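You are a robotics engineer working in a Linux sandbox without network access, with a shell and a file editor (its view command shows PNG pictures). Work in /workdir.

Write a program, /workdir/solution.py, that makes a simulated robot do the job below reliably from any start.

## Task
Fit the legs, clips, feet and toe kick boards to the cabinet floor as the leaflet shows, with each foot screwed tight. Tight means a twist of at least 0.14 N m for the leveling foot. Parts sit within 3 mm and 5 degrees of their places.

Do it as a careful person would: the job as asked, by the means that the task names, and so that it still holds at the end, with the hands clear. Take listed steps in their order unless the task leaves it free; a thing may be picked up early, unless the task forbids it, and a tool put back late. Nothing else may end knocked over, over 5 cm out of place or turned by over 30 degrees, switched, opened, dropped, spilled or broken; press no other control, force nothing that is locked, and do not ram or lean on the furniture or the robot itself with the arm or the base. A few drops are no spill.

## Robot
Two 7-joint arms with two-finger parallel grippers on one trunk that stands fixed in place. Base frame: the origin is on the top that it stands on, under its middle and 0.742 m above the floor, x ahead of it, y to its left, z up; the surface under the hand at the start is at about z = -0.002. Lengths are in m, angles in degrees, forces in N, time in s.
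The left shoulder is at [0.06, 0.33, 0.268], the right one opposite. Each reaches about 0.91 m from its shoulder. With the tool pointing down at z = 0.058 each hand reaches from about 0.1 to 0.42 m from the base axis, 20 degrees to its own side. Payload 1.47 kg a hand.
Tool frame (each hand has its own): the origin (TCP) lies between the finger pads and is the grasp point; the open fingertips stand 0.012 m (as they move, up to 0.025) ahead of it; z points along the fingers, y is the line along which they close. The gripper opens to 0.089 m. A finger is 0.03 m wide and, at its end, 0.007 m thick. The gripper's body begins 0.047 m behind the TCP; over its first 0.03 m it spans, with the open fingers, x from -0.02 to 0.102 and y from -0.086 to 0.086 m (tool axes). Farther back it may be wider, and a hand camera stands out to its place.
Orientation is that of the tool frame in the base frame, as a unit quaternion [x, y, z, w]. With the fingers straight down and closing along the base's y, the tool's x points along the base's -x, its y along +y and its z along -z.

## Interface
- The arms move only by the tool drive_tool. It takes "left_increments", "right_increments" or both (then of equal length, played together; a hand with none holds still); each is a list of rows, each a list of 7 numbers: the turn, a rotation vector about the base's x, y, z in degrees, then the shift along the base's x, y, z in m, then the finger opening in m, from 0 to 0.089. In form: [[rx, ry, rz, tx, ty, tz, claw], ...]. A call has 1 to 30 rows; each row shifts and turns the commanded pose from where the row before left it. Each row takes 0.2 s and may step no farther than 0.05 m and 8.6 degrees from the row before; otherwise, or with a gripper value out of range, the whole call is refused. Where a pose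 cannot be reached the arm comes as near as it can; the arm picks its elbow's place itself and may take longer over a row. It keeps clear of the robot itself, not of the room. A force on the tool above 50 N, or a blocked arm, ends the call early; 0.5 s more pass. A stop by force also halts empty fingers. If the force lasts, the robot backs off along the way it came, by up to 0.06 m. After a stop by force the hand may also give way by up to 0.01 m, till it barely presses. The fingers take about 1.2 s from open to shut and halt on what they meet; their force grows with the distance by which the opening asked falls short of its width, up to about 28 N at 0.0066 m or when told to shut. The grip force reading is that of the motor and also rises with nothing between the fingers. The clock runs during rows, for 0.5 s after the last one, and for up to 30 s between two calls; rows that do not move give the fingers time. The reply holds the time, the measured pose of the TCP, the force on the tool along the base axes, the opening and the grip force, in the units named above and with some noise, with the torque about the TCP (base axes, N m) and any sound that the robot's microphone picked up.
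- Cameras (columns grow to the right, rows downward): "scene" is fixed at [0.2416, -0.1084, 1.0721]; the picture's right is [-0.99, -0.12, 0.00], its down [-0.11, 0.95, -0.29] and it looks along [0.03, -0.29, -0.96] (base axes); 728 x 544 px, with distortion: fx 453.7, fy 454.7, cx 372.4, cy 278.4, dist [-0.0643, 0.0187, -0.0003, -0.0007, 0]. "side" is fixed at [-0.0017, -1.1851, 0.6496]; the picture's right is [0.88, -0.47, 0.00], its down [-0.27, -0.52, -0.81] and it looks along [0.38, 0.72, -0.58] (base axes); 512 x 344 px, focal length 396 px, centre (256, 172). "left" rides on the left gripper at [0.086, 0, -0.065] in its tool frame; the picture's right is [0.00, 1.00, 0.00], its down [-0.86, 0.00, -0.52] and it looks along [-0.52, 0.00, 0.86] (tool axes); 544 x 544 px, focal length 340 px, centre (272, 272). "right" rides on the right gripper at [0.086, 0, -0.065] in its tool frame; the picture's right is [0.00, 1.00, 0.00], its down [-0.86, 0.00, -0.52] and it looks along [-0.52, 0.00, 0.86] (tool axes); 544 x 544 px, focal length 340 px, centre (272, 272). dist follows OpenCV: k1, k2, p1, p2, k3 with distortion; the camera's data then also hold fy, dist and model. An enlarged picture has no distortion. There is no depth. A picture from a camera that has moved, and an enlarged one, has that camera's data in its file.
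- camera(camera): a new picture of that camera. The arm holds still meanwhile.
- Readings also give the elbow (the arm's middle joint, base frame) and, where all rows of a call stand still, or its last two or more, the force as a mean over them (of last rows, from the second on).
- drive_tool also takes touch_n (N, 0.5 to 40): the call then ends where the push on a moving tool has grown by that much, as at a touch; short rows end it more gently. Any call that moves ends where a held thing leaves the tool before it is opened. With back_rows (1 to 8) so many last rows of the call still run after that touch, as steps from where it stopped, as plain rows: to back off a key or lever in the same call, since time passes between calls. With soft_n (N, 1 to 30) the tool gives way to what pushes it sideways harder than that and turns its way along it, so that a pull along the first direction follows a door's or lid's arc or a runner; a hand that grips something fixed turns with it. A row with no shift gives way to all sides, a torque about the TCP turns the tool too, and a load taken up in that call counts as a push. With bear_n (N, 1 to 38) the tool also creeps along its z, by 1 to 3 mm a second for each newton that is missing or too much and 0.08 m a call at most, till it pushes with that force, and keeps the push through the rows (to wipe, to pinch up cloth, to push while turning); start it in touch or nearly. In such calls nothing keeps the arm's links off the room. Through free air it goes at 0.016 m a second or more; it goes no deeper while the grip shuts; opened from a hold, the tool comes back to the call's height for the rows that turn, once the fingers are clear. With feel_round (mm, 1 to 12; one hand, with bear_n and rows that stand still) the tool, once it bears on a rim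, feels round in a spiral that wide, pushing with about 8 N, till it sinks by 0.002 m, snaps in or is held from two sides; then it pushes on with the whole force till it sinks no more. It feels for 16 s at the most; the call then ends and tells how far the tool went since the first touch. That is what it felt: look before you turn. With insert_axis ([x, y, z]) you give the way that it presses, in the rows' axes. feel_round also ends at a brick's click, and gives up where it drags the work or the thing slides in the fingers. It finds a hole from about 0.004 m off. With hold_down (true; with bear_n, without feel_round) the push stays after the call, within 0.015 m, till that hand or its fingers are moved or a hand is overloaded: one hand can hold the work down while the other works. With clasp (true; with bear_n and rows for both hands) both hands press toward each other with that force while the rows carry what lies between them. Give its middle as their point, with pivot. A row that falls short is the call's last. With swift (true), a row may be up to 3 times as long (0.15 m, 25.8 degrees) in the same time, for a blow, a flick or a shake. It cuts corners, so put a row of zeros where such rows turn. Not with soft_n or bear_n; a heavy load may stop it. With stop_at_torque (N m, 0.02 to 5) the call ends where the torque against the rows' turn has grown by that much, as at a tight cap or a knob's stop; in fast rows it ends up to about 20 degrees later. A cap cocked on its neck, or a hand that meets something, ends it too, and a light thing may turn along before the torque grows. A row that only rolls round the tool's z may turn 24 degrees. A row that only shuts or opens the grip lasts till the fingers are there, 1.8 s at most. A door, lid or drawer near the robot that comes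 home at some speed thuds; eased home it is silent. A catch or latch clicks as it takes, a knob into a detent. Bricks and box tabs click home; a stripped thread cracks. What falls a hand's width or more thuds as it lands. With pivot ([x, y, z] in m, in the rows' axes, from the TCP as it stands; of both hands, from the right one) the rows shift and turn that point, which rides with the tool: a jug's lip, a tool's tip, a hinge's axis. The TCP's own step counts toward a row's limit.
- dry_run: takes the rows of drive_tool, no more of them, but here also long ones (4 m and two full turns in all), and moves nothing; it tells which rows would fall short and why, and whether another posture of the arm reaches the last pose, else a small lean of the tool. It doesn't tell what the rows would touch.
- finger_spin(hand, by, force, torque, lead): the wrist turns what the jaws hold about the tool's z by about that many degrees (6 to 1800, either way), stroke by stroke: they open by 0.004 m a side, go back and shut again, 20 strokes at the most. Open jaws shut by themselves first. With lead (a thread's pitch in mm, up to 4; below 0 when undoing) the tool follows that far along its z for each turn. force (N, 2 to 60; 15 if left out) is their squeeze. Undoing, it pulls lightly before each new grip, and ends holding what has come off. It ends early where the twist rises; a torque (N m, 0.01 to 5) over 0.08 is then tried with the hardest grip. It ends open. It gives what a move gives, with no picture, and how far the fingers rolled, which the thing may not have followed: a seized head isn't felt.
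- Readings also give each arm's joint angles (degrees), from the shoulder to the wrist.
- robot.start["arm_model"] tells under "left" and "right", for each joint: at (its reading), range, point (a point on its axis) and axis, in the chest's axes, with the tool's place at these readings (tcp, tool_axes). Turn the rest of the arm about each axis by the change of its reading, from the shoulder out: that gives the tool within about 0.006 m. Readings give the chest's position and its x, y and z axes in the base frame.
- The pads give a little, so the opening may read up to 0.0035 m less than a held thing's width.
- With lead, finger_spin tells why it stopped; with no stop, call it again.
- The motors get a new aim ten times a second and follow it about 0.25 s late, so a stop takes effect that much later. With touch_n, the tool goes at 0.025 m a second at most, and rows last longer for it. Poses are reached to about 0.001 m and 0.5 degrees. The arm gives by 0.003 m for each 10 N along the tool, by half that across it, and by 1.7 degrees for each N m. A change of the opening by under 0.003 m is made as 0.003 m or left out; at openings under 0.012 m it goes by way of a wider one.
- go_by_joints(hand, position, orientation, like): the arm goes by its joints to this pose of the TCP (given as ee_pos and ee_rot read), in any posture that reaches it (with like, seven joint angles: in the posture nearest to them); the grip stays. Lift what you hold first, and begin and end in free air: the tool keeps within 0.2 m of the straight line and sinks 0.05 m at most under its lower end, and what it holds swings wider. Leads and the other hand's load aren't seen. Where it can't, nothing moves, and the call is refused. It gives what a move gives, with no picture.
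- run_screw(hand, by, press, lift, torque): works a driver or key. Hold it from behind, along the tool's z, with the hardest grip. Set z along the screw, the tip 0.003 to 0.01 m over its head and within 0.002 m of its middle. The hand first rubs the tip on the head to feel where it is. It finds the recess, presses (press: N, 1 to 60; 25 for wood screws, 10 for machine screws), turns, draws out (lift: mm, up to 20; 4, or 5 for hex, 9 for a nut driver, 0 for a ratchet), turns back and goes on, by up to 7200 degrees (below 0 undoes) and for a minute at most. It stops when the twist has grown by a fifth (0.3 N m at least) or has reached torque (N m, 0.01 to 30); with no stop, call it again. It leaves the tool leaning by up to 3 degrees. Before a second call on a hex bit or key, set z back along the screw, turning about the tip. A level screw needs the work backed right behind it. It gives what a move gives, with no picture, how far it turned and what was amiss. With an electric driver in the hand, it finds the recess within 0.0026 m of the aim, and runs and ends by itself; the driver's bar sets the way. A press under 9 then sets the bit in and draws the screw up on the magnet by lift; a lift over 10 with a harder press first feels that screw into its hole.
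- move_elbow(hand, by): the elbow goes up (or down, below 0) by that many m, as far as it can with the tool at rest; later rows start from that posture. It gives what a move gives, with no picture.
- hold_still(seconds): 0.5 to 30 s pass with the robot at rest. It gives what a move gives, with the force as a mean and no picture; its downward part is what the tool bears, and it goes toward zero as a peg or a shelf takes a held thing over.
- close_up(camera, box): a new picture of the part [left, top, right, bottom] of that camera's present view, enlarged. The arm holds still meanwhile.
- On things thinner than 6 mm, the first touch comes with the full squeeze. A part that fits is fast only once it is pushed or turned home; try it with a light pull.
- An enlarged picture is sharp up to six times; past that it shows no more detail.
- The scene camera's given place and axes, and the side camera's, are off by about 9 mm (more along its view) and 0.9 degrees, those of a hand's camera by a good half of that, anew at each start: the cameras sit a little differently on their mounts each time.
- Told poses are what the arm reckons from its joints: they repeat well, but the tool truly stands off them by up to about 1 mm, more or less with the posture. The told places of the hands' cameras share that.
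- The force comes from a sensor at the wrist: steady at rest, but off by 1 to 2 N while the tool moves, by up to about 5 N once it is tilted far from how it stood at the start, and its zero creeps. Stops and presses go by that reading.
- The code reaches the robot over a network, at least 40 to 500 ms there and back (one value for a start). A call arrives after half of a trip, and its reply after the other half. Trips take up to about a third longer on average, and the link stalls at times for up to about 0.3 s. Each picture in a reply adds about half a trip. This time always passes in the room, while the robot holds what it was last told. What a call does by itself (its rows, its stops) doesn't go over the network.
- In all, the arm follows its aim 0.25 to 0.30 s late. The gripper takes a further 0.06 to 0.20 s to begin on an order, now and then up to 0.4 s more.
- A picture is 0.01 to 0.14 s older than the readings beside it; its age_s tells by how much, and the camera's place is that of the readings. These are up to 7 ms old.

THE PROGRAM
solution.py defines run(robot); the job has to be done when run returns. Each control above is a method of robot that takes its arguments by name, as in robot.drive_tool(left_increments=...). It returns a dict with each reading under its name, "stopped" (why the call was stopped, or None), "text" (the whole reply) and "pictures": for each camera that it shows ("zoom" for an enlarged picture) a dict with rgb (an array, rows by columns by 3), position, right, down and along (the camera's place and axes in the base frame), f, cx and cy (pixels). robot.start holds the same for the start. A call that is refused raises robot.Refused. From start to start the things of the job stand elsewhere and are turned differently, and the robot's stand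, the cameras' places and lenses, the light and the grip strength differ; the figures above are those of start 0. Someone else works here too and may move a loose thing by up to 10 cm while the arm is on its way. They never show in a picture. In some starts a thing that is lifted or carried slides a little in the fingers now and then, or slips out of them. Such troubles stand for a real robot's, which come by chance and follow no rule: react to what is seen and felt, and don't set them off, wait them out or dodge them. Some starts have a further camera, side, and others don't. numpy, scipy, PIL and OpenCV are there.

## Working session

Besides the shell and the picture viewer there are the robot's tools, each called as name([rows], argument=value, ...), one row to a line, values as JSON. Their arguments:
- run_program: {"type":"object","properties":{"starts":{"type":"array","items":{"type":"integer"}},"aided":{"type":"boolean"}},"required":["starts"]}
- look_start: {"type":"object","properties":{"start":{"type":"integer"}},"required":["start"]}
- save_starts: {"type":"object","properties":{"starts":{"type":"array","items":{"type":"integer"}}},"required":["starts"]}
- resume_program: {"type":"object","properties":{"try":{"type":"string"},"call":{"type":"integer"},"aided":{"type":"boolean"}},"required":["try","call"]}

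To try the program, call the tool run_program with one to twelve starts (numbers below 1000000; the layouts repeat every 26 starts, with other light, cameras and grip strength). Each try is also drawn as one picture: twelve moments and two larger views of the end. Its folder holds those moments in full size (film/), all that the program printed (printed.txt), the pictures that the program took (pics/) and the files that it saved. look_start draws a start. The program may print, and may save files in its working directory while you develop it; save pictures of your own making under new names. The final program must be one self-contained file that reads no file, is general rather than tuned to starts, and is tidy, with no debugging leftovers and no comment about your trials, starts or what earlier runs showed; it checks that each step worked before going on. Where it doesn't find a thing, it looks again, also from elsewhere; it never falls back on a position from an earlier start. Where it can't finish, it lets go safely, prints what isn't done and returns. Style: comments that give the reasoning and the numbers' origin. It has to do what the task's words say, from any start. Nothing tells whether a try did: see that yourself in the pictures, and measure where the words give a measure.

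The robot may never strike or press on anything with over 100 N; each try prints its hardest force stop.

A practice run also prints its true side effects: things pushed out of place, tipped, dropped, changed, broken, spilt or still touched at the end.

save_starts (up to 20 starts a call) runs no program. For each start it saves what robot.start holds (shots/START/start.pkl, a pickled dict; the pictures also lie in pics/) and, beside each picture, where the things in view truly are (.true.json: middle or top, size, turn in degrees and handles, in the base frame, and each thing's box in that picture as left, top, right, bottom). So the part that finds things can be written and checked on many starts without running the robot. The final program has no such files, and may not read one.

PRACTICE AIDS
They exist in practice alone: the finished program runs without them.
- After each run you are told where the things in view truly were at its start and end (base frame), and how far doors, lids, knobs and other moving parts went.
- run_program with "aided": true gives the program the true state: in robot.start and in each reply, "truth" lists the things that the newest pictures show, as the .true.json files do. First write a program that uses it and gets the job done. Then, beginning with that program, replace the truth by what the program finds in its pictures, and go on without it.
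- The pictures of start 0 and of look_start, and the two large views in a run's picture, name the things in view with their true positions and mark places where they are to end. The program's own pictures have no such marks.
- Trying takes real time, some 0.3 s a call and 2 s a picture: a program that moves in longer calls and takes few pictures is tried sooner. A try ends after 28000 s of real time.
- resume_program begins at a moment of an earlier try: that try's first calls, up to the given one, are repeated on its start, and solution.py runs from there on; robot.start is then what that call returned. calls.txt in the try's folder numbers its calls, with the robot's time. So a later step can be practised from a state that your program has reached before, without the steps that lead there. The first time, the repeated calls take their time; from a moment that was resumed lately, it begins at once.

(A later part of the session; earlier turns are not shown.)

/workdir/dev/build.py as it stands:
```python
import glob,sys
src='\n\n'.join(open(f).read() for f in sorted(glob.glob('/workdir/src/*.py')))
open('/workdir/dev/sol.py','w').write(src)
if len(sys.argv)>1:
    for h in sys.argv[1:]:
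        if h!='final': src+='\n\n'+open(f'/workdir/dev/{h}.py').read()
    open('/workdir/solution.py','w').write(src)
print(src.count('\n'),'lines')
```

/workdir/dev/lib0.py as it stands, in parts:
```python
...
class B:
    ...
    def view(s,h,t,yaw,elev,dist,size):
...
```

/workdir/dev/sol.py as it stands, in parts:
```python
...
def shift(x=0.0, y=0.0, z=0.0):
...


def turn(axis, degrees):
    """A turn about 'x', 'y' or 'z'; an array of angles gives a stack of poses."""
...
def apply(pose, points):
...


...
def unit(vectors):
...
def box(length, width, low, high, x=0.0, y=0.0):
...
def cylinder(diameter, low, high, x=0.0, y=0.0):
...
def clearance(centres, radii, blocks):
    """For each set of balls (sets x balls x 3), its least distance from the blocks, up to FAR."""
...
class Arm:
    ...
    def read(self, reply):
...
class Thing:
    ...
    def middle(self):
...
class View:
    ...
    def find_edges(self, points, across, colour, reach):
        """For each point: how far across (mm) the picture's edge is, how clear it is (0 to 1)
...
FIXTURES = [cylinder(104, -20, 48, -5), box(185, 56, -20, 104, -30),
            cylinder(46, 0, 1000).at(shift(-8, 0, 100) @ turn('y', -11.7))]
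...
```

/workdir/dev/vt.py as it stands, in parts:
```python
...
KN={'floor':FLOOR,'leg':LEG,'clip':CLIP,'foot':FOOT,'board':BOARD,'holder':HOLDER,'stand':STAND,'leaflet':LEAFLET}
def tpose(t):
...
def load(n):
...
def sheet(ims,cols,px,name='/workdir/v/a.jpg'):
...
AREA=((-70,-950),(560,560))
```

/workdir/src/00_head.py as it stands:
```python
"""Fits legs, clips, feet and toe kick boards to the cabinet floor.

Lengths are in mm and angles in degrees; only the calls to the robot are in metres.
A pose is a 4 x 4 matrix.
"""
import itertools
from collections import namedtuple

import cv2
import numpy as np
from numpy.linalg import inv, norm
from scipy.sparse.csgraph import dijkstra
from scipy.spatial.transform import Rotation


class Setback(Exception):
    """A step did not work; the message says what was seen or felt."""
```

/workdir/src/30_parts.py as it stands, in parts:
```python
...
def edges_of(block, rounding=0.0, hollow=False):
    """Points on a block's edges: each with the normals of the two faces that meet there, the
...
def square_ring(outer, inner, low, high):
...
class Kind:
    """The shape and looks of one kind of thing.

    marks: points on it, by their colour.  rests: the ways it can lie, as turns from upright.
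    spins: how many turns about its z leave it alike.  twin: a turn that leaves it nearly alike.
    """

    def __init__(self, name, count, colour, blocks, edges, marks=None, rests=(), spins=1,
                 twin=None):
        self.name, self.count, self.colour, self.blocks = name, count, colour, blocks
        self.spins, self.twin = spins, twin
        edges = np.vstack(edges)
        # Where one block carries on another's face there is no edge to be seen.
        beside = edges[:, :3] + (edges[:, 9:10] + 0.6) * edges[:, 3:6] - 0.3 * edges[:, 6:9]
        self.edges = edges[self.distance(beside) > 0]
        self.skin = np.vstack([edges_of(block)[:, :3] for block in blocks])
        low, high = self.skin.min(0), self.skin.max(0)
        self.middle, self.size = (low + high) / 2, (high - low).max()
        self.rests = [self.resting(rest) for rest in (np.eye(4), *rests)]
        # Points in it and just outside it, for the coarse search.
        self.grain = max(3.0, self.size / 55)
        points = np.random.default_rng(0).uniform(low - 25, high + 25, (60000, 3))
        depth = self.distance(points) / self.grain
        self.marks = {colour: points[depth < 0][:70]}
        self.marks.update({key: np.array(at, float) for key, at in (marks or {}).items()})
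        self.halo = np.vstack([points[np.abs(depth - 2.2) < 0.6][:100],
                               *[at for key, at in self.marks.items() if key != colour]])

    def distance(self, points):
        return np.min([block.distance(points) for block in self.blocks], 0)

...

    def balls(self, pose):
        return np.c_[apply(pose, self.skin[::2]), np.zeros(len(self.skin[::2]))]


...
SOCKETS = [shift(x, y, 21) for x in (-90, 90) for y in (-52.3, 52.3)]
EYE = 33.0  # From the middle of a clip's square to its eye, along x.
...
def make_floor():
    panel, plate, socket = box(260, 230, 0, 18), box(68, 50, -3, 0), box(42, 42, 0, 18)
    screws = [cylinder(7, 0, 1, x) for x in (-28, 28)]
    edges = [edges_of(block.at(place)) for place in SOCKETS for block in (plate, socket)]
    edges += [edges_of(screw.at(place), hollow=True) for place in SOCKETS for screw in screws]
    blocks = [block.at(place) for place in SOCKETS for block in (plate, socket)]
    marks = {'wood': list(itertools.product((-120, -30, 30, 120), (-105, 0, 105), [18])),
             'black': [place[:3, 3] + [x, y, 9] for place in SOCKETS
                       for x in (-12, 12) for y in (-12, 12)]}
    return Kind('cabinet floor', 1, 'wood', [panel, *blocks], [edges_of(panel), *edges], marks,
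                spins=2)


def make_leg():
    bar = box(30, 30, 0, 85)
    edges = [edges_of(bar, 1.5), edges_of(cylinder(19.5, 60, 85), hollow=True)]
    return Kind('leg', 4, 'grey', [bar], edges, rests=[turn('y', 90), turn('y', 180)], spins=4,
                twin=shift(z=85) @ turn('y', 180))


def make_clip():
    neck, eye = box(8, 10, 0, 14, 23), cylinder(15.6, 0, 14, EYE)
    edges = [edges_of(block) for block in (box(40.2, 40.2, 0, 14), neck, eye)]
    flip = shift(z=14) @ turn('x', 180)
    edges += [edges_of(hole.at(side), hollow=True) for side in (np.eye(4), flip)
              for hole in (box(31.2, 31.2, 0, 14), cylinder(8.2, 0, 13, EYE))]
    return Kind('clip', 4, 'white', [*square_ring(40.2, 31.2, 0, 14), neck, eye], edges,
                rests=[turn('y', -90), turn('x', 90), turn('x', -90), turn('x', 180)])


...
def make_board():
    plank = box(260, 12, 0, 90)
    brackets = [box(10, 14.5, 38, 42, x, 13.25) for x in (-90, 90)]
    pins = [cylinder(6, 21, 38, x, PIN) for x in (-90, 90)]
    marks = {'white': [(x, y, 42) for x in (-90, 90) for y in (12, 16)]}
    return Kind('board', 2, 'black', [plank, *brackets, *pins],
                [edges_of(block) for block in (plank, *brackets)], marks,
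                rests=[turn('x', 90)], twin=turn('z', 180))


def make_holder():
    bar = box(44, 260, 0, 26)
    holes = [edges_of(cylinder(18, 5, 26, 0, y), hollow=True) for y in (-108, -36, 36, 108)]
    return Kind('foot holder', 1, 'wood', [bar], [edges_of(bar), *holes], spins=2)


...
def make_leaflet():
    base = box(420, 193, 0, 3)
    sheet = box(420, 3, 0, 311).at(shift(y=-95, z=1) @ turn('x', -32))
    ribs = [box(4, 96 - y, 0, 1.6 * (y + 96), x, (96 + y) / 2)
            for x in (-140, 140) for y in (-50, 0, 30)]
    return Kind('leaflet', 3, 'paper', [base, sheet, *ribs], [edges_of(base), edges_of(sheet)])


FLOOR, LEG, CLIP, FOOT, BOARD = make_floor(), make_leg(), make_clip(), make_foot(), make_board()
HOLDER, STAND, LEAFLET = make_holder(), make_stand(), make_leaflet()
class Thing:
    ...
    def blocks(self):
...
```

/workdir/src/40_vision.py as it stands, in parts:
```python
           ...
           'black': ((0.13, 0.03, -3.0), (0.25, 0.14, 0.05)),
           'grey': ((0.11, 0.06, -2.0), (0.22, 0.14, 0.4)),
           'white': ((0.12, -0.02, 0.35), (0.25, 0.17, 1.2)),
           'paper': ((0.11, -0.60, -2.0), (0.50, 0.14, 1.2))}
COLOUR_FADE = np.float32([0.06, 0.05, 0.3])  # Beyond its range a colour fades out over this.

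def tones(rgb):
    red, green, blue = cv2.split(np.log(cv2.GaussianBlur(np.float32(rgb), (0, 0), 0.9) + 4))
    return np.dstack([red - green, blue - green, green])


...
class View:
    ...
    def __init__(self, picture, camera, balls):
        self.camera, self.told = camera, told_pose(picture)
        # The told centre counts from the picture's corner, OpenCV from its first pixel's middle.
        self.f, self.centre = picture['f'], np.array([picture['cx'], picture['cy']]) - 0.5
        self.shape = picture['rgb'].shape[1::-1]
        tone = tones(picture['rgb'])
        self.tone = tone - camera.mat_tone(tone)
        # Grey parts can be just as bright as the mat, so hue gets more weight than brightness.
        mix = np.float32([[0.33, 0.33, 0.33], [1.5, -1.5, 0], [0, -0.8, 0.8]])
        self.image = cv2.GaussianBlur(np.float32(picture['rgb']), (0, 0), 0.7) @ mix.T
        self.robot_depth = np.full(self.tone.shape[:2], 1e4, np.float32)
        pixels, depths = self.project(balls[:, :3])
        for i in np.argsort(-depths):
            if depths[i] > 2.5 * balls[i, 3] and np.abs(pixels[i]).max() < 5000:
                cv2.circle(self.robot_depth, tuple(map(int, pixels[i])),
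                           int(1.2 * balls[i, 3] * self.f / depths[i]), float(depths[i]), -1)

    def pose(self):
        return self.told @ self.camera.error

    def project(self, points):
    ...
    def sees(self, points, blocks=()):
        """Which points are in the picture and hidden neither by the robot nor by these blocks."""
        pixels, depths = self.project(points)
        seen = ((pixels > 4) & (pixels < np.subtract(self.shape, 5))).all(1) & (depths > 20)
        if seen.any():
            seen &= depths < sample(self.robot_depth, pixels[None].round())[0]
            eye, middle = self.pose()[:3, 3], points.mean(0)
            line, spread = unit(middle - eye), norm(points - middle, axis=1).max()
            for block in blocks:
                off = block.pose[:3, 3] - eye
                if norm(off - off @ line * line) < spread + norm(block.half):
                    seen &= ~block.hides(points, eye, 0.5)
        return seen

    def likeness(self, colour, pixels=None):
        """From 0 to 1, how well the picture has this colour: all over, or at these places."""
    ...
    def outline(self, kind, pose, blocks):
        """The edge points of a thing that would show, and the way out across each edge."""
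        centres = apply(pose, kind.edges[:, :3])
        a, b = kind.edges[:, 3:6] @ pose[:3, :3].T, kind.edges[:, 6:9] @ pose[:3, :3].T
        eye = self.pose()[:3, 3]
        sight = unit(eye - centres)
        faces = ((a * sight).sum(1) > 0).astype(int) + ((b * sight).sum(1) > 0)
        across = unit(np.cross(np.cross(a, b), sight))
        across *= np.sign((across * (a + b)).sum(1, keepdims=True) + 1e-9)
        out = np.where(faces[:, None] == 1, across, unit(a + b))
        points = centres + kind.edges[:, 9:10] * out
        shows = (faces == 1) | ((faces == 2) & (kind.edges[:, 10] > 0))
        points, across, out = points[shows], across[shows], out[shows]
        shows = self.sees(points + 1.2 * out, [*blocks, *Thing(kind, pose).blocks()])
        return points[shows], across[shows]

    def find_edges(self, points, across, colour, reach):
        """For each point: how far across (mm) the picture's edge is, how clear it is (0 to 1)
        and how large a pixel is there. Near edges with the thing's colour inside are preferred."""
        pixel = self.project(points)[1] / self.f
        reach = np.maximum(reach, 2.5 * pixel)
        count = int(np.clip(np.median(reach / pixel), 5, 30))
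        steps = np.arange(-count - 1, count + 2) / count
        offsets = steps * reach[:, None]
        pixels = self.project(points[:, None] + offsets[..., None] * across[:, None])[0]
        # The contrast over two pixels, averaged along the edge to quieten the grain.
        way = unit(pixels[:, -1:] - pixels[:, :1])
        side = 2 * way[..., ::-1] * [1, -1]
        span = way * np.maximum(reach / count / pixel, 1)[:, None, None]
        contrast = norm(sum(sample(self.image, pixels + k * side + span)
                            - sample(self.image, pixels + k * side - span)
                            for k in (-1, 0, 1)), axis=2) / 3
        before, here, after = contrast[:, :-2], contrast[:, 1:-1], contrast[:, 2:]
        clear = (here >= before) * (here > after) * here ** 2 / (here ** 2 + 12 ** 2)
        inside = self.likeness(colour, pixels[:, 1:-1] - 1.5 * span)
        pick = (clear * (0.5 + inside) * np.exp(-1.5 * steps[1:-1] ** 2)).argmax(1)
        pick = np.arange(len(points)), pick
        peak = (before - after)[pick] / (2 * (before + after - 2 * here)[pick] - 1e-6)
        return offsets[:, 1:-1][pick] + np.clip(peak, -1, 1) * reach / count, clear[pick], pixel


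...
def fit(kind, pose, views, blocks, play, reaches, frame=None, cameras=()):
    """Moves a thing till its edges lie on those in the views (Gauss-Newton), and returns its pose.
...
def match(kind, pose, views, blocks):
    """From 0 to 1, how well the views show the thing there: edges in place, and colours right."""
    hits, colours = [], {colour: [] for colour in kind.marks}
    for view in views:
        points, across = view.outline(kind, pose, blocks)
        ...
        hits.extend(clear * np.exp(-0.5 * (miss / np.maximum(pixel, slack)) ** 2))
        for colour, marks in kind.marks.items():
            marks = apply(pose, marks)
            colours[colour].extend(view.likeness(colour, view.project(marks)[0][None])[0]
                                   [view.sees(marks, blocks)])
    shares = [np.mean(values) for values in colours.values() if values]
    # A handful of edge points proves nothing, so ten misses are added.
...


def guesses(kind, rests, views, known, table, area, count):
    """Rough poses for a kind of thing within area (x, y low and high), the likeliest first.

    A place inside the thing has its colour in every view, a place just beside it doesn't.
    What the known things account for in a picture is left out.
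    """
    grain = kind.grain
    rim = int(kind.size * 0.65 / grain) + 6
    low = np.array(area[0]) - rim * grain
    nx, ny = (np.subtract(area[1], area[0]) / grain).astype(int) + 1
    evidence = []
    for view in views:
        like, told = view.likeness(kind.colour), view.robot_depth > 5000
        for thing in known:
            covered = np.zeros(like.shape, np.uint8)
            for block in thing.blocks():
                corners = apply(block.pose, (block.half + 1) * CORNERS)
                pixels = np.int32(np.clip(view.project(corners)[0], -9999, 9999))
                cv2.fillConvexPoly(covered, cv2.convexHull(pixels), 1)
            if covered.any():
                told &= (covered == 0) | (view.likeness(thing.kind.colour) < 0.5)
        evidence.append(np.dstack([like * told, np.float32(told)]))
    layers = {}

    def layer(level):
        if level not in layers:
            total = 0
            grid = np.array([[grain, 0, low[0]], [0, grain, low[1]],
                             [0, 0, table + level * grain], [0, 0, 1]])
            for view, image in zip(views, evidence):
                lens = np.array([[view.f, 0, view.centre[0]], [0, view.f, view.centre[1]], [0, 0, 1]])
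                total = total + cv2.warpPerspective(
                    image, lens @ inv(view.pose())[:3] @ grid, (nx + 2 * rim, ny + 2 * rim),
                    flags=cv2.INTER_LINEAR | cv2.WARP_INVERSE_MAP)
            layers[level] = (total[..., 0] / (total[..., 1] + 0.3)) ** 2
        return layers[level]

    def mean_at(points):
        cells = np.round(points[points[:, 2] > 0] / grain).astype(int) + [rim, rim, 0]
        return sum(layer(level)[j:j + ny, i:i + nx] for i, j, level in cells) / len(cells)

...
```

View /workdir/v/a.jpg

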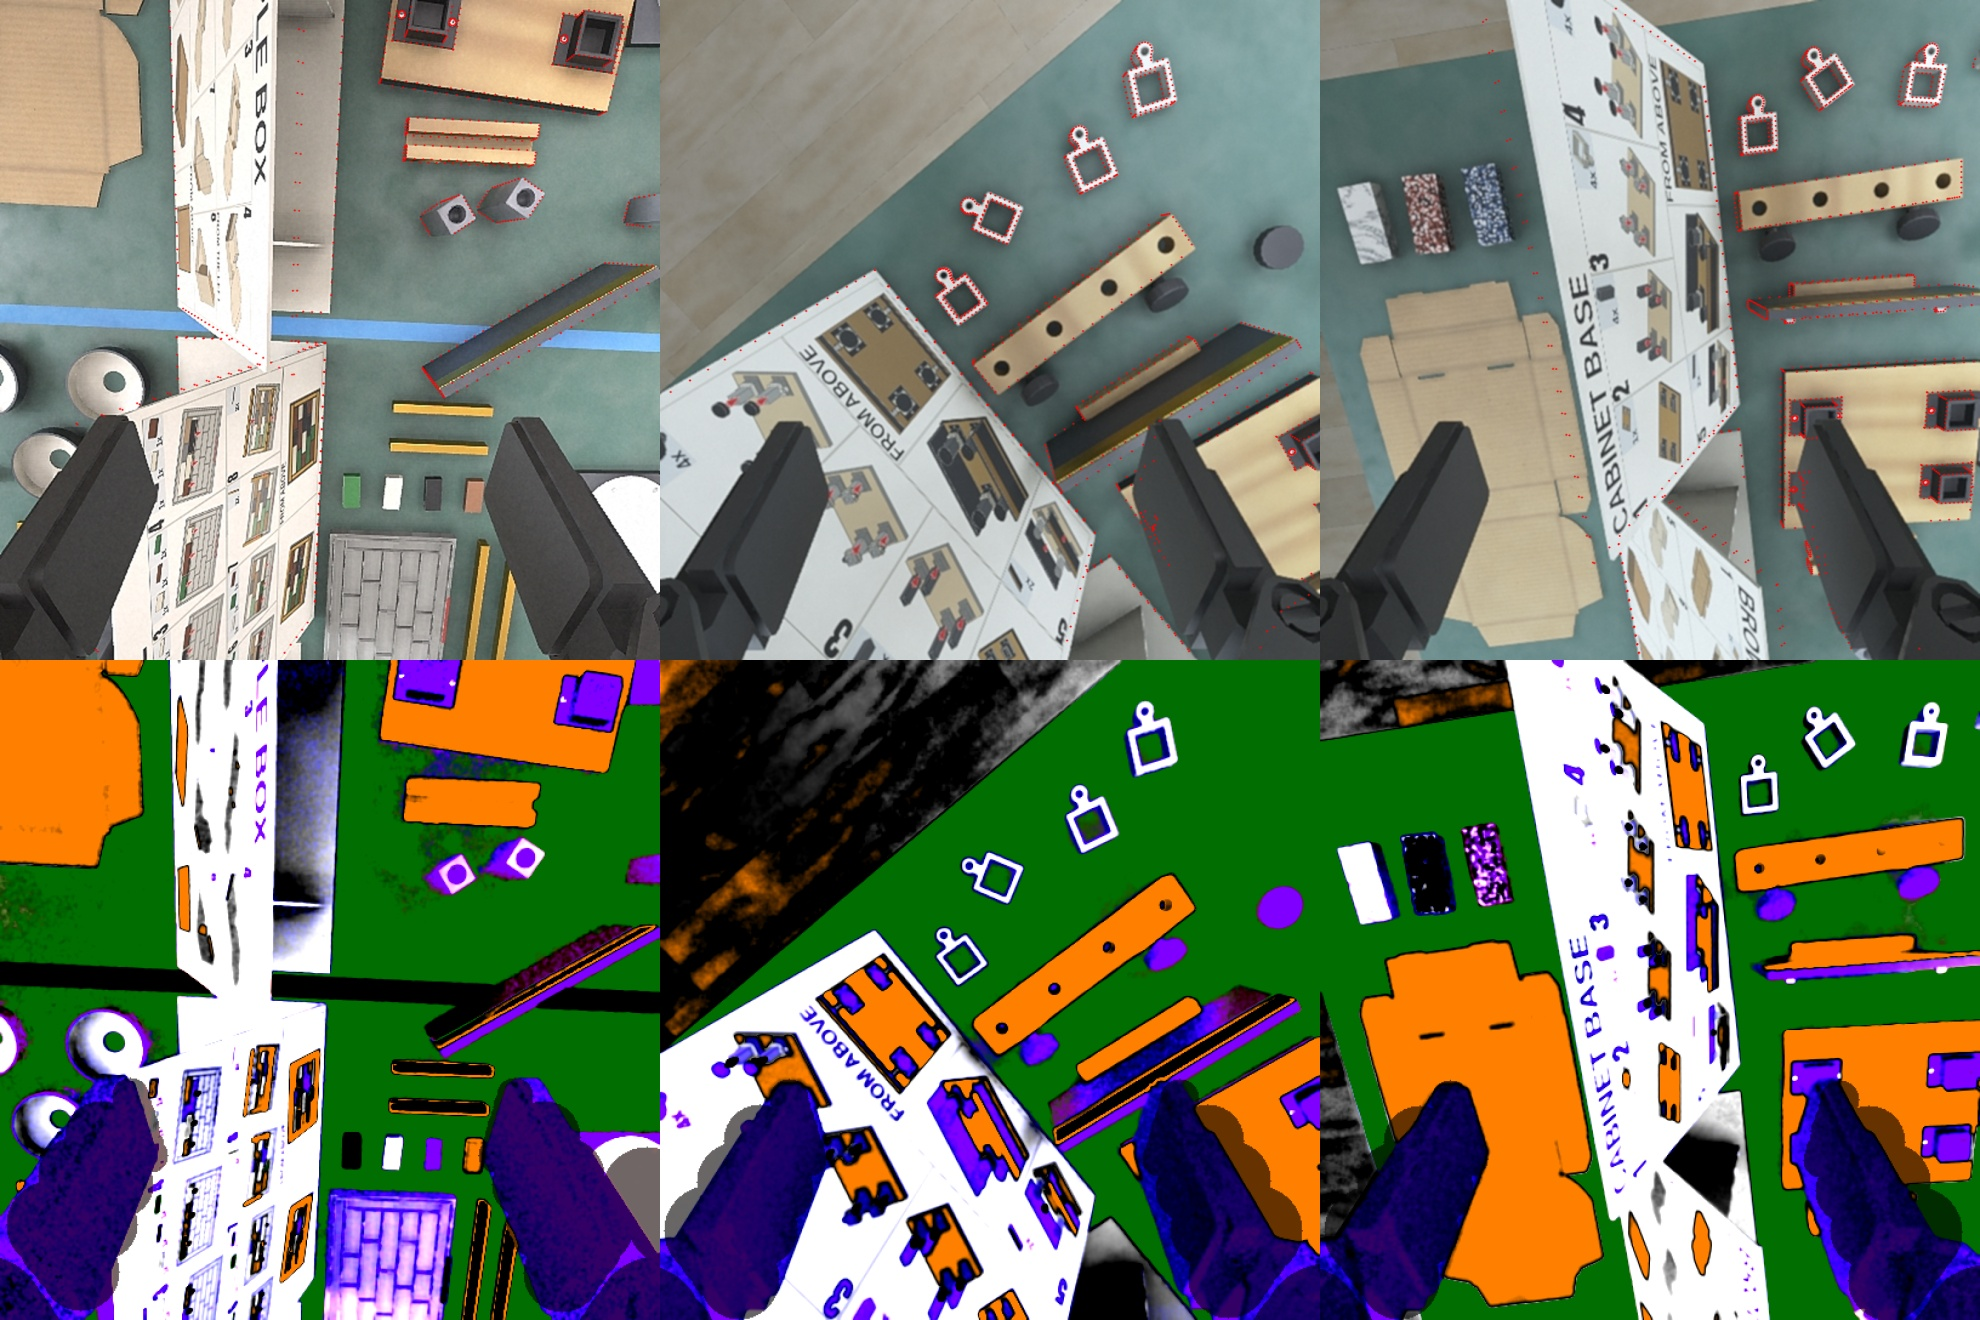

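```bash
cd /workdir && python3 - <<'EOF'
p='src/30_parts.py'; s=open(p).read()
a=s.index("        # Points in it and just outside it"); b=s.index("    def distance(self, points):")
s=s[:a]+'''        self.grain = max(3.0, self.size / 55)  # The step of the coarse search.
        # Random points, brought to the surface along the slope of the distance.
        points = np.random.default_rng(0).uniform(low - 2, high + 2, (9000, 3))
        points = points[np.abs(self.distance(points) - 1) < 1][:400]
        depth = self.distance(points)[:, None]
        normals = unit(self.distance(points[:, None] + 0.01 * np.eye(3)) - depth)
        self.marks = {colour: (points - depth * normals, normals)}
        for key, at in (marks or {}).items():
            self.marks[key] = np.array(at, float), np.tile([0, 0, 1], (len(at), 1))

'''+s[b:]
s=s.replace('''    def balls(self, pose):''','''    def outline(self, pose, eye):
        """The edge points that show from the eye, and the way out across each edge."""
        eye = apply(inv(pose), eye)[0]
        centres, a, b, radii, creases = np.split(self.edges, [3, 6, 9, 10], 1)
        sight = unit(eye - centres)
        faces = sum((normal * sight).sum(1, keepdims=True) > 0 for normal in (a, b))
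        across = unit(np.cross(np.cross(a, b), sight))
        across *= np.sign((across * (a + b)).sum(1, keepdims=True) + 1e-9)
        out = np.where(faces == 1, across, unit(a + b))
        points = centres + radii * out
        hidden = self.hides(np.vstack([points + out, centres + (radii + 0.7) * (a + b) * creases]),
                            eye).reshape(2, -1).all(0)
        shows = ((faces == 1) | (faces * creases == 2))[:, 0] & ~hidden
        return apply(pose, points[shows]), across[shows] @ pose[:3, :3].T

    def tops(self, colour, pose, eye):
        """The marks that face up and show from the eye. Side faces mirror the green mat."""
        points, normals = self.marks[colour]
        points = (points + 0.5 * normals)[normals @ pose[2, :3] > 0.4]
        return apply(pose, points[~self.hides(points, apply(inv(pose), eye)[0])])

    def hides(self, points, eye):
        return np.any([block.hides(points, eye, 0.2) for block in self.blocks], 0)

    def balls(self, pose):''')
s=s.replace("marks: points on it, by their colour.","marks: points on its top, by colour.")
s=s.replace("box(420, 3, 0, 311).at(shift(y=-95, z=1) @ turn('x', -32))","box(420, 3, 0, 302).at(shift(y=-95, z=1) @ turn('x', -29))")
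s=s.replace("'paper'","'white'")
s=s.replace("turn('x', -90), turn('x', 180)])","turn('x', -90)])")
open(p,'w').write(s)

p='src/40_vision.py'; s=open(p).read()
s=s.replace("""           'grey': ((0.11, 0.06, -2.0), (0.22, 0.14, 0.4)),
           'white': ((0.12, -0.02, 0.35), (0.25, 0.17, 1.2)),
           'paper': ((0.11, -0.60, -2.0), (0.50, 0.14, 1.2))}""","""           'grey': ((0.11, 0.06, -0.1), (0.22, 0.14, 0.5)),
           'white': ((0.12, -0.02, 0.35), (0.25, 0.17, 1.2))}""")
a=s.index("        self.robot_depth = np.full"); b=s.index("    def pose(self):")
s=s[:a]+'''        self.balls = balls
        self.mark_robot()

    def mark_robot(self):
        self.robot_depth = np.full(self.tone.shape[:2], 1e4, np.float32)
        pixels, depths = self.project(self.balls[:, :3])
        for i in np.argsort(-depths):
            radius = 1.15 * self.balls[i, 3]
            if depths[i] > 2 * radius and np.abs(pixels[i]).max() < 5000:
                cv2.circle(self.robot_depth, tuple(map(int, pixels[i])),
                           int(radius * self.f / depths[i]), float(depths[i]), -1)

'''+s[b:]
s=s.replace("block.hides(points, eye, 0.5)","block.hides(points, eye, -0.5)")
a=s.index('''        """The edge points of a thing that would show'''); b=s.index("    def find_edges")
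s=s[:a]+'''        if not self.sees(apply(pose, kind.skin[::7])).any():
            return (), ()
        points, across = kind.outline(pose, self.pose()[:3, 3])
        seen = self.sees(points, blocks)
        return points[seen], across[seen]

    def evidence(self, kind, known, table):
        """For the coarse search, a small picture and the matrix that projects into it. It holds
        the kind's colour, the heading of level edges (as cosine and sine of twice the angle) and
        a weight, which is 0 on the robot and on what the known things account for."""
        weight = self.robot_depth > 5000
        for thing in known:
            covered = np.zeros(weight.shape, np.uint8)
            for block in thing.blocks():
                pixels, depths = self.project(apply(block.pose, block.half * CORNERS))
                if depths.min() > 10:
                    cv2.fillConvexPoly(covered, cv2.convexHull(np.int32(pixels)), 1)
            if thing.kind.colour != kind.colour and thing.kind is not LEAFLET:
                covered[cv2.dilate(self.likeness(kind.colour), np.ones((7, 7))) > 0.5] = 0
            weight &= covered == 0
        pose = self.pose()
        size = min(int(self.shape[0] * (pose[2, 3] - table) / self.f * 2 / kind.grain), 544)
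        scale = size / self.shape[0]
        image, like, weight = (cv2.resize(np.float32(each), None, fx=scale, fy=scale,
                                          interpolation=cv2.INTER_AREA)
                               for each in (self.image, self.likeness(kind.colour), weight))
        f, (cx, cy) = self.f * scale, (self.centre + 0.5) * scale - 0.5
        v, u = np.indices(like.shape, np.float32)[..., None]
        du, dv = cv2.Sobel(image, -1, 1, 0) / 4, cv2.Sobel(image, -1, 0, 1) / 4
        right, down, along = np.complex64(pose[0, :3] + 1j * pose[1, :3])
        edge = ((du * right + dv * down - (du * (u - cx) + dv * (v - cy)) / f * along) ** 2).sum(2)
        edge /= np.abs(edge) + FAINT ** 2
        return (np.float32(np.dstack([like, edge.real, edge.imag, weight > 0]) * weight[..., None]),
                np.array([[f, 0, cx], [0, f, cy], [0, 0, 1]]) @ inv(pose)[:3])

'''+s[b:]
s=s.replace("12 ** 2)","FAINT ** 2)")
s=s.replace("""

def tones(rgb):""","""FAINT = 12  # A step of so many grey levels is half an edge; the grain makes about 3.
CORNERS = np.array(list(itertools.product((-1, 1), repeat=3)))


def tones(rgb):""")
s=s.replace("""        for colour, marks in kind.marks.items():
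            marks = apply(pose, marks)
            colours[colour].extend(view.likeness(colour, view.project(marks)[0][None])[0]
                                   [view.sees(marks, blocks)])
""","""        for colour in kind.marks:
            marks = kind.tops(colour, pose, view.pose()[:3, 3])
            marks = marks[view.sees(marks, blocks)]
            if len(marks):
                colours[colour].extend(view.likeness(colour, view.project(marks[None])[0])[0])
""")
a=s.index("def guesses(")
s=s[:a]+'''def guesses(kind, rests, views, known, table, area, count):
    """Rough poses for a kind of thing within an area (two corners), the likeliest first.

    The views are laid over each other on level planes. On the plane through a real edge or top
    face they agree, and there each way that the thing can lie is tried at each place.
    """
    grain = kind.grain
    rim = int(kind.size * 0.75 / grain) + 2
    low = np.array(area[0]) - rim * grain
    nx, ny = (np.subtract(area[1], area[0]) / grain).astype(int) + 1
    evidence = [view.evidence(kind, known, table) for view in views]

    @functools.cache
    def plane(level):
        grid = np.array([[grain, 0, low[0]], [0, grain, low[1]],
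                         [0, 0, table + level * grain], [0, 0, 1]])
        *sums, weight = cv2.split(sum(
            cv2.warpPerspective(image, lens @ grid, (nx + 2 * rim, ny + 2 * rim),
                                flags=cv2.INTER_LINEAR | cv2.WARP_INVERSE_MAP)
            for image, lens in evidence))
        return np.array(sums) / (weight + 0.5)

    def at(points):
        for i, j, level in np.round(points / grain).astype(int) + [rim, rim, 0]:
            yield plane(level)[:, j:j + ny, i:i + nx]

    found = []
    above = np.array([0, 0, 3000.0])
    for rest in rests:
        points, across = kind.outline(rest, above)
        tops = kind.tops(kind.colour, rest, above)[:24]
        some = np.random.default_rng(0).permutation(len(points))[:70]
        period = 360 / kind.spins if abs(rest[2, 2]) > 0.99 else 360
        best, best_yaw = np.zeros((2, ny, nx), np.float32)
        for yaw in np.arange(0, period, np.degrees(3 * grain / kind.size)):
            spin = turn('z', yaw)
            angles = np.float32(2 * (np.arctan2(across[some, 1], across[some, 0]) + np.radians(yaw)))
            edges = sum(cell[1] * np.cos(angle) + cell[2] * np.sin(angle)
                        for cell, angle in zip(at(apply(spin, points[some])), angles)) / len(some)
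            score = edges * sum(cell[0] for cell in at(apply(spin, tops))) / len(tops)
            best_yaw[score > best] = yaw
            best = np.maximum(best, score)
        for j, i in np.argwhere((best == cv2.dilate(best, np.ones((7, 7)))) & (best > 0.04)):
            place = shift(area[0][0] + i * grain, area[0][1] + j * grain, table)
            found.append((best[j, i], place @ turn('z', float(best_yaw[j, i])) @ rest))
    return sorted(found, key=lambda guess: -guess[0])[:count]
'''
open(p,'w').write(s)
p='src/00_head.py'; s=open(p).read(); s=s.replace("import itertools","import functools\nimport itertools"); open(p,'w').write(s)
EOF
sed -i 's/    things=\[Thing(FLOOR,P)\]; table=P\[2,3\]; print(.==.,n)/    things=[Thing(FLOOR,P)]; table=P[2,3]; print("==",n,np.array([x[0] for x in g])); [v.mark_robot() for v in views]/' /tmp/b.py
python3 dev/build.py; export OMP_NUM_THREADS=1; python3 /tmp/b.py 1 9 > /tmp/o1 & python3 /tmp/b.py 21 23; wait; cat /tmp/o1
```

```text
908 lines
== 21 [0.28 0.1  0.08]
leaflet 0.6 2.6 25/46:1 26/43:0 23/40:X
 holder 0.4 1.1 67/49:1 30/31:X 25/23:X
board   1.4 2.3 15/29:1 14/21:Xt90 15/21:Xt90 17/5:Xt90
d stand 1.4 1.7 37/72:1 48/67:1 27/30:X 22/28:X
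leg     1.4 2.6 42/54:0 49/48:1 42/46:1 38/40:1 16/21:Xt89 20/10:29
clip    3.0 1.5 49/73:1 50/72:0 46/69:1 39/59:1 14/9:Xt90 14/6:Xt90
foot    2.5 2.1 49/61:1 38/61:1 37/46:X 33/44:0t50 34/44:X 28/35:1t51
== 23 [0.32 0.13 0.08]
leaflet 0.7 3.1 22/56:1 29/50:1 16/37:X
 holder 0.4 1.1 63/47:1 42/30:29 39/30:X
board   1.5 4.2 13/35:1 15/33:2 11/9:X 13/0:Xt90
d stand 1.2 1.7 37/73:1 30/63:2 23/39:X 14/19:28
leg     1.4 2.5 40/46:1 40/41:2t180 39/36:1 45/34:2 13/15:Xt179 12/0:Xt90
clip    2.9 1.4 44/64:2 44/61:1 43/57:2 33/56:2 18/36:Xt91
foot    2.5 2.3 44/53:1 46/50:2 29/40:Xt51 29/32:Xt51 34/32:X 26/31:Xt51
== 1 [0.29 0.12 0.1 ]
leaflet 0.6 2.0 26/55:0 29/43:2 17/43:X
 holder 0.4 0.9 53/33:1 6/6:X 8/6:X
board   1.4 3.0 18/36:1 13/34:1 12/20:Xt90 13/11:Xt90
d stand 1.3 1.5 29/68:0 33/65:1 19/34:X 25/32:X
leg     1.5 2.3 46/50:0 42/40:1 24/40:0 37/32:1 14/15:Xt90 14/0:Xt90
clip    3.0 1.8 54/79:0 54/77:1 61/77:0 40/63:0 14/24:Xt90 14/10:Xt90
foot    2.4 2.2 48/59:1 42/50:0 34/43:0 36/43:X 33/40:X 33/28:X
== 9 [0.37 0.12 0.1 ]
leaflet 0.7 3.0 30/59:1 30/47:1
 holder 0.4 1.0 57/40:1 32/22:X 21/21:X
board   1.4 3.6 18/34:0 13/34:1 9/14:X 10/13:X
d stand 1.2 1.5 28/70:1 30/65:0 21/33:X 15/29:X
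leg     1.4 1.7 40/57:1 37/53:1 42/51:0t180 46/48:1 11/22:28t90 12/18:Xt90
clip    2.9 1.8 56/78:1 51/71:0 49/65:1 48/65:1 14/33:X 13/25:Xt91
foot    2.4 2.4 45/61:1 37/53:1 33/47:X 35/47:X 32/46:X 35/38:1
```

```bash
cd /workdir && cat > /tmp/c.py <<'EOF'
import sys; sys.path.insert(0,'/workdir/dev')
from vt import *
K={k.name:k for k in KN.values()}
ims=[]
for n,kinds in ((9,'foot'),(1,'foot holder,board,leg'),):
    views,cams,truth=load(n)
    T,E=pickle.load(open(f'/tmp/fit{n}.pkl','rb'))
    for k,e in E.items(): cams[k].error=e
    [v.mark_robot() for v in views]
    th=[Thing(K[k],p) for k,p in T]
    show=[t for t in th if t.kind.name in kinds.split(',')]
    if n==1: show=[show[0],show[1],show[-1],show[-2]]
    for t in show:
        print(t.kind.name,t.middle())
        blocks=FIXTURES+[b for o in th if o is not t for b in o.blocks()]
        vs=sorted([v for v in views if not v.raw['zoom']],key=lambda v:-len(v.outline(t.kind,t.pose,blocks)[0]))[:4]
        for v in vs:
            sc=4; im=cv2.resize(v.rgb[...,::-1].copy(),None,fx=sc,fy=sc,interpolation=cv2.INTER_CUBIC)
            P,A=v.outline(t.kind,t.pose,blocks)
            if len(P):
                miss,clear,px=v.find_edges(P,A,t.kind.colour,t.kind.grain/2); h=clear*np.exp(-.5*(miss/np.maximum(px,t.kind.grain/4))**2)
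                for p,x in zip(v.project(P)[0],h): cv2.circle(im,tuple(int(x*16) for x in (p+.5)*sc-.5),int(16*(1+t.kind.size/100)),(0,int(255*x),int(255*(1-x))),-1,cv2.LINE_AA,4)
            p,d=v.project(t.middle()); r=int((t.kind.size*.8+50)*v.f/d*sc/2)
            ims.append(cv2.getRectSubPix(im,(2*r,2*r),tuple(map(float,p*sc))))
sheet(ims,8,250)
EOF
python3 /tmp/c.py
```

```text
foot [ 126.59 -102.55   12.93]
foot [ 381.42 -259.56   17.2 ]
foot [276.07 -58.3   16.41]
foot [271.43 122.34  16.22]
foot holder [ 399.52 -575.17    5.06]
board [ 271.09 -136.75   41.14]
leg [ 464.4  -251.87   34.02]
leg [101.68  11.09  33.99]
```

View /workdir/v/a.jpg

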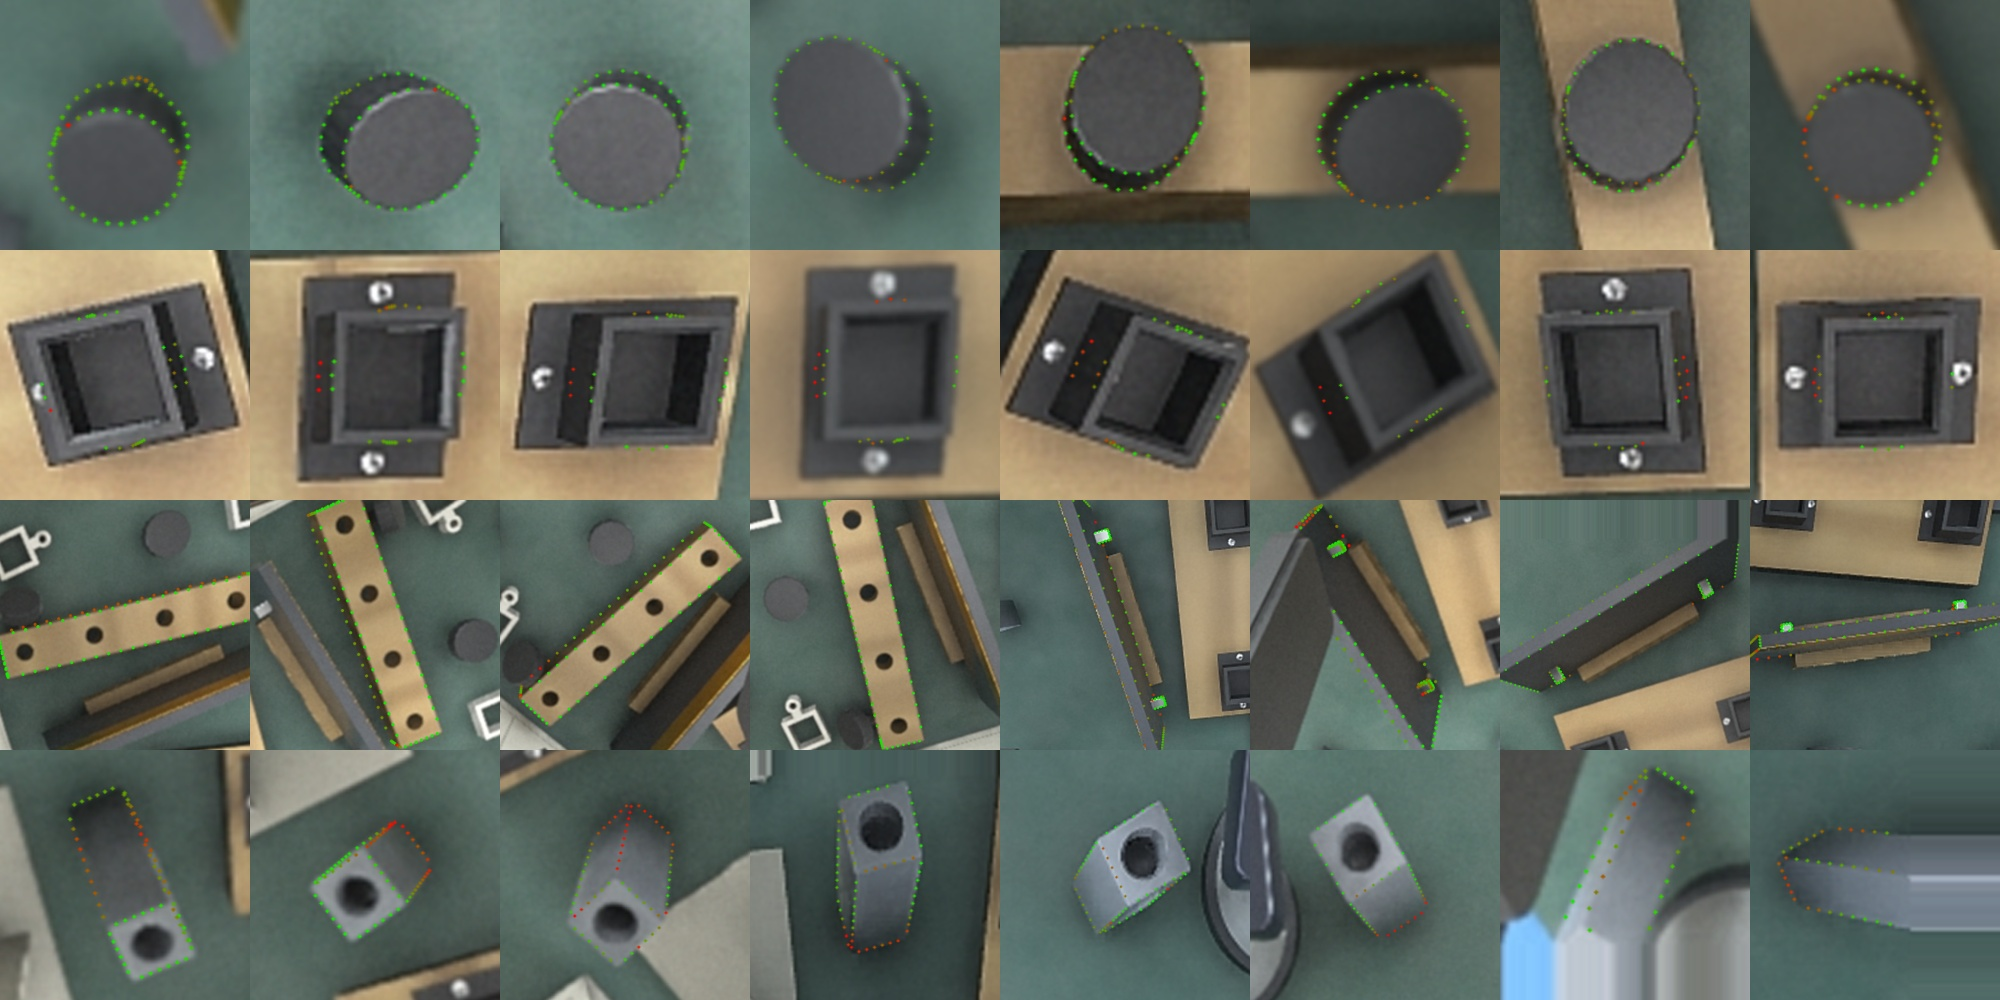

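```bash
cd /workdir && python3 - <<'EOF'
p='src/30_parts.py'; s=open(p).read()
s=s.replace("""    def __init__(self, name, count, colour, blocks, edges, marks=None, rests=(), spins=1,
                 twin=None):""","""    def __init__(self, name, count, colour, blocks, edges, holes=(), marks=None, rests=(),
                 spins=1, twin=None):""")
s=s.replace("""        self.edges = edges[self.distance(beside) > 0]
""","""        self.edges = np.vstack([edges[self.distance(beside) > 0],
                                *[edges_of(hole, hollow=True) for hole in holes]])
""")
s=s.replace("""        points = points[np.abs(self.distance(points) - 1) < 1][:400]
""","""        for hole in holes:
            points = points[(hole.distance(points) > 2) | (not hole.round)]
        points = points[np.abs(self.distance(points) - 1) < 1][:400]
""")
s=s.replace("""    edges = [edges_of(bar, 1.5), edges_of(cylinder(19.5, 60, 85), hollow=True)]
    return Kind('leg', 4, 'grey', [bar], edges, rests=[turn('y', 90), turn('y', 180)], spins=4,
                twin=shift(z=85) @ turn('y', 180))""","""    return Kind('leg', 4, 'grey', [bar], [edges_of(bar, 1.5)],
                holes=[cylinder(19.5, 84, 85), cylinder(16.5, 60, 84.6)],
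                rests=[turn('y', 90)], spins=4, twin=shift(z=85) @ turn('y', 180))""")
s=s.replace("""    edges += [edges_of(hole.at(side), hollow=True) for side in (np.eye(4), flip)
              for hole in (box(31.2, 31.2, 0, 14), cylinder(8.2, 0, 13, EYE))]
    return Kind('clip', 4, 'white', [*square_ring(40.2, 31.2, 0, 14), neck, eye], edges,
""","""    holes = [hole.at(side) for side in (np.eye(4), flip)
             for hole in (box(31.2, 31.2, 0, 14), cylinder(8.2, 0, 13.6, EYE))]
    return Kind('clip', 4, 'white', [*square_ring(40.2, 31.2, 0, 14), neck, eye], edges, holes,
""")
s=s.replace("""    marks = {'white': [(x, y, 42) for x in (-90, 90) for y in (12, 16)]}
""","").replace("for block in (plank, *brackets)], marks,","for block in (plank, *brackets)],")
s=s.replace("""    holes = [edges_of(cylinder(18, 5, 26, 0, y), hollow=True) for y in (-108, -36, 36, 108)]
    return Kind('foot holder', 1, 'wood', [bar], [edges_of(bar), *holes], spins=2)""","""    holes = [cylinder(18, 5, 26, 0, y) for y in (-108, -36, 36, 108)]
    return Kind('foot holder', 1, 'wood', [bar], [edges_of(bar)], holes, spins=2)""")
s=s.replace("""    screws = [cylinder(7, 0, 1, x) for x in (-28, 28)]
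    edges = [edges_of(block.at(place)) for place in SOCKETS for block in (plate, socket)]
    edges += [edges_of(screw.at(place), hollow=True) for place in SOCKETS for screw in screws]
    blocks = [block.at(place) for place in SOCKETS for block in (plate, socket)]
""","""    screws = [cylinder(7, 0, 1, x).at(place) for place in SOCKETS for x in (-28, 28)]
    blocks = [panel, *[block.at(place) for place in SOCKETS for block in (plate, socket)]]
""").replace("""[panel, *blocks], [edges_of(panel), *edges], marks,
                spins=2)""","""blocks, [edges_of(block) for block in blocks], screws,
                marks, spins=2)""")
open(p,'w').write(s)
p='src/40_vision.py'; s=open(p).read()
s=s.replace("weight &= covered == 0","weight &= cv2.dilate(covered, np.ones((3, 3))) == 0")
open(p,'w').write(s)
EOF
cat > src/45_scene.py <<'EOF'
ABOVE = np.array([0, 0, 3000.0])
WORK_AREA = (-70, -950), (560, 560)  # As far as the arms reach with the tool down.
FRONT_AREA = (400, -950), (800, 900)
CONVINCING = 0.3  # Real things match by 0.4 to 0.8, chance likenesses by less than this.


class Scene:
    """The things on the table, as last seen."""

    def __init__(self):
        self.things = []
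        self.table = 0.0
        self.floor = None

    def all(self, kind):
        return [thing for thing in self.things if thing.kind is kind]

    def blocks(self, *without):
        return FIXTURES + [block for thing in self.things if thing not in without
                           for block in thing.blocks()]

    def taken(self, kind, pose):
        """Whether a known thing is already where this one would be."""
        tops = kind.tops(kind.colour, pose, pose[:3, 3] + ABOVE)
        return np.mean(clearance(tops[:, None], np.zeros(1), self.blocks()) < 2) > 0.3

    def settle(self, kind, pose, views, blocks):
        """From a rough pose to the best one near it; returns its match, too."""
        grain = kind.grain
        # Holder and stands raise a thing by 5 mm, and it may lean on them.
        loose = 1 if len(kind.rests) > 1 else 0.01
        play = grain, grain, loose, loose, loose, 3
        pose = fit(kind, pose, views, blocks, play, grain * np.array([2, 1.5, 1]))
        poses = [pose] if kind.twin is None else [pose, pose @ kind.twin]
        poses = [fit(kind, each, views, blocks, play, (grain, grain / 2)) for each in poses]
        return max([(match(kind, each, views, blocks), each) for each in poses],
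                   key=lambda found: found[0])

    def search(self, kind, views, area):
        """Adds the things of a kind that the views show and that aren't known yet."""
        missing = kind.count - len(self.all(kind))
        rough = [pose for _, pose in guesses(kind, kind.rests, views, self.things, self.table, area, 40)
                 if not self.taken(kind, pose)][:2 * missing + 4]
        found = [self.settle(kind, pose, views, self.blocks()) for pose in rough]
        self.debug = []
        for score, pose in sorted(found, key=lambda each: -each[0]):
            if not self.taken(kind, pose):
                self.debug.append((score, pose))
                if score > CONVINCING and len(self.all(kind)) < kind.count:
                    self.things.append(Thing(kind, pose))
EOF
cat > /tmp/b.py <<'EOF'
import sys; sys.path.insert(0,'/workdir/dev')
from vt import *
for n in map(int,sys.argv[1:]):
    views,cams,truth=load(n); t=time.time()
    sv=[v for v in views if not v.raw['zoom']]
    g=guesses(FLOOR,FLOOR.rests,sv,[],-3,AREA,3)
    P=fit(FLOOR,g[0][1],views,FIXTURES,(20,20,10,.01,.01,5),(16,12,8,5,3,2,1,1),cameras=list(cams.values()))
    S=Scene(); S.things=[Thing(FLOOR,P)]; S.table=P[2,3]; [v.mark_robot() for v in views]; line=''
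    for kind in (LEAFLET,HOLDER,BOARD,STAND,LEG,CLIP,FOOT):
        S.search(kind,sv,FRONT_AREA if kind is LEAFLET else WORK_AREA)
        TT=[1000*np.array(x['centre']) for x in truth if tpose(x)[0] is kind]; line+=' |'+kind.name.split()[-1][:4]
        for m,p in S.debug[:kind.count+1]:
            th=Thing(kind,p); d=min([norm((th.middle()-c)) for c in TT]+[999])
            line+=' %d%s%s'%(100*m,'' if d<2.5 else ':%.0f'%d if d<30 else 'X','t%.0f'%np.degrees(np.arccos(p[2,2])) if p[2,2]<.999 else '')
    print(n,'%.0fs'%(time.time()-t),line)
    pickle.dump(([(t.kind.name,t.pose) for t in S.things],{k:c.error for k,c in cams.items()}),open(f'/tmp/fit{n}.pkl','wb'))
EOF
cp /tmp/b.py dev/t_search.py; python3 dev/build.py; export OMP_NUM_THREADS=1; python3 /tmp/b.py 0 2 13 16 1 4 > /tmp/o1 & python3 /tmp/b.py 7 8 9 19 21 23; wait; cat /tmp/o1
```

```text
960 lines
7 21s  |leaf 58 49:3 37X |hold 50 |boar 49 25:11 22:10 |stan 64 23 15:29 |leg 67 63 60 51 28Xt90 |clip 76 74 70 68 31Xt90 |foot 59 54 41 40t51 13Xt90
8 19s  |leaf 35 35 33X 25X |hold 48 |boar 48:3 30:11 16Xt90 |stan 72 60 |leg 56 51 49 46 25Xt89 |clip 56:4 54:4 47:5 45:4 24Xt93 |foot 70 66 58 57:3 15Xt90
9 19s  |leaf 59 45 |hold 55 |boar 46 29:11 23X |stan 60 21 10X |leg 68 65 61 61 17Xt90 |clip 78 72 67 67 34Xt92 |foot 60 54 39 11Xt90 6Xt90
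19 20s  |leaf 48 47 30X |hold 50 |boar 49 37 |stan 71 70 23:15 |leg 64 59 55 55 26Xt93 |clip 74 70 69 66 44Xt91 |foot 54 54 51 45
21 19s  |leaf 47 42 41X 34X |hold 80 |boar 50 26:11 22X |stan 66 26 7X |leg 64 61 58 49 30Xt91 |clip 75 74 71 60 |foot 61 59 41t50 33t50 17Xt89
23 19s  |leaf 53 49 37X 33X |hold 70 |boar 48 44 6Xt90 |stan 72 58 4X |leg 60:3 52 51 49:3 24Xt90 |clip 66 63 60 57 37Xt91 |foot 56 50 45:3t89 26:6t51 21:18t51Traceback (most recent call last):
  File "/tmp/b.py", line 5, in <module>
    sv=[v for v in views if not v.raw['zoom']]
                                ~~~~~^^^^^^^^
KeyError: 'zoom'
```

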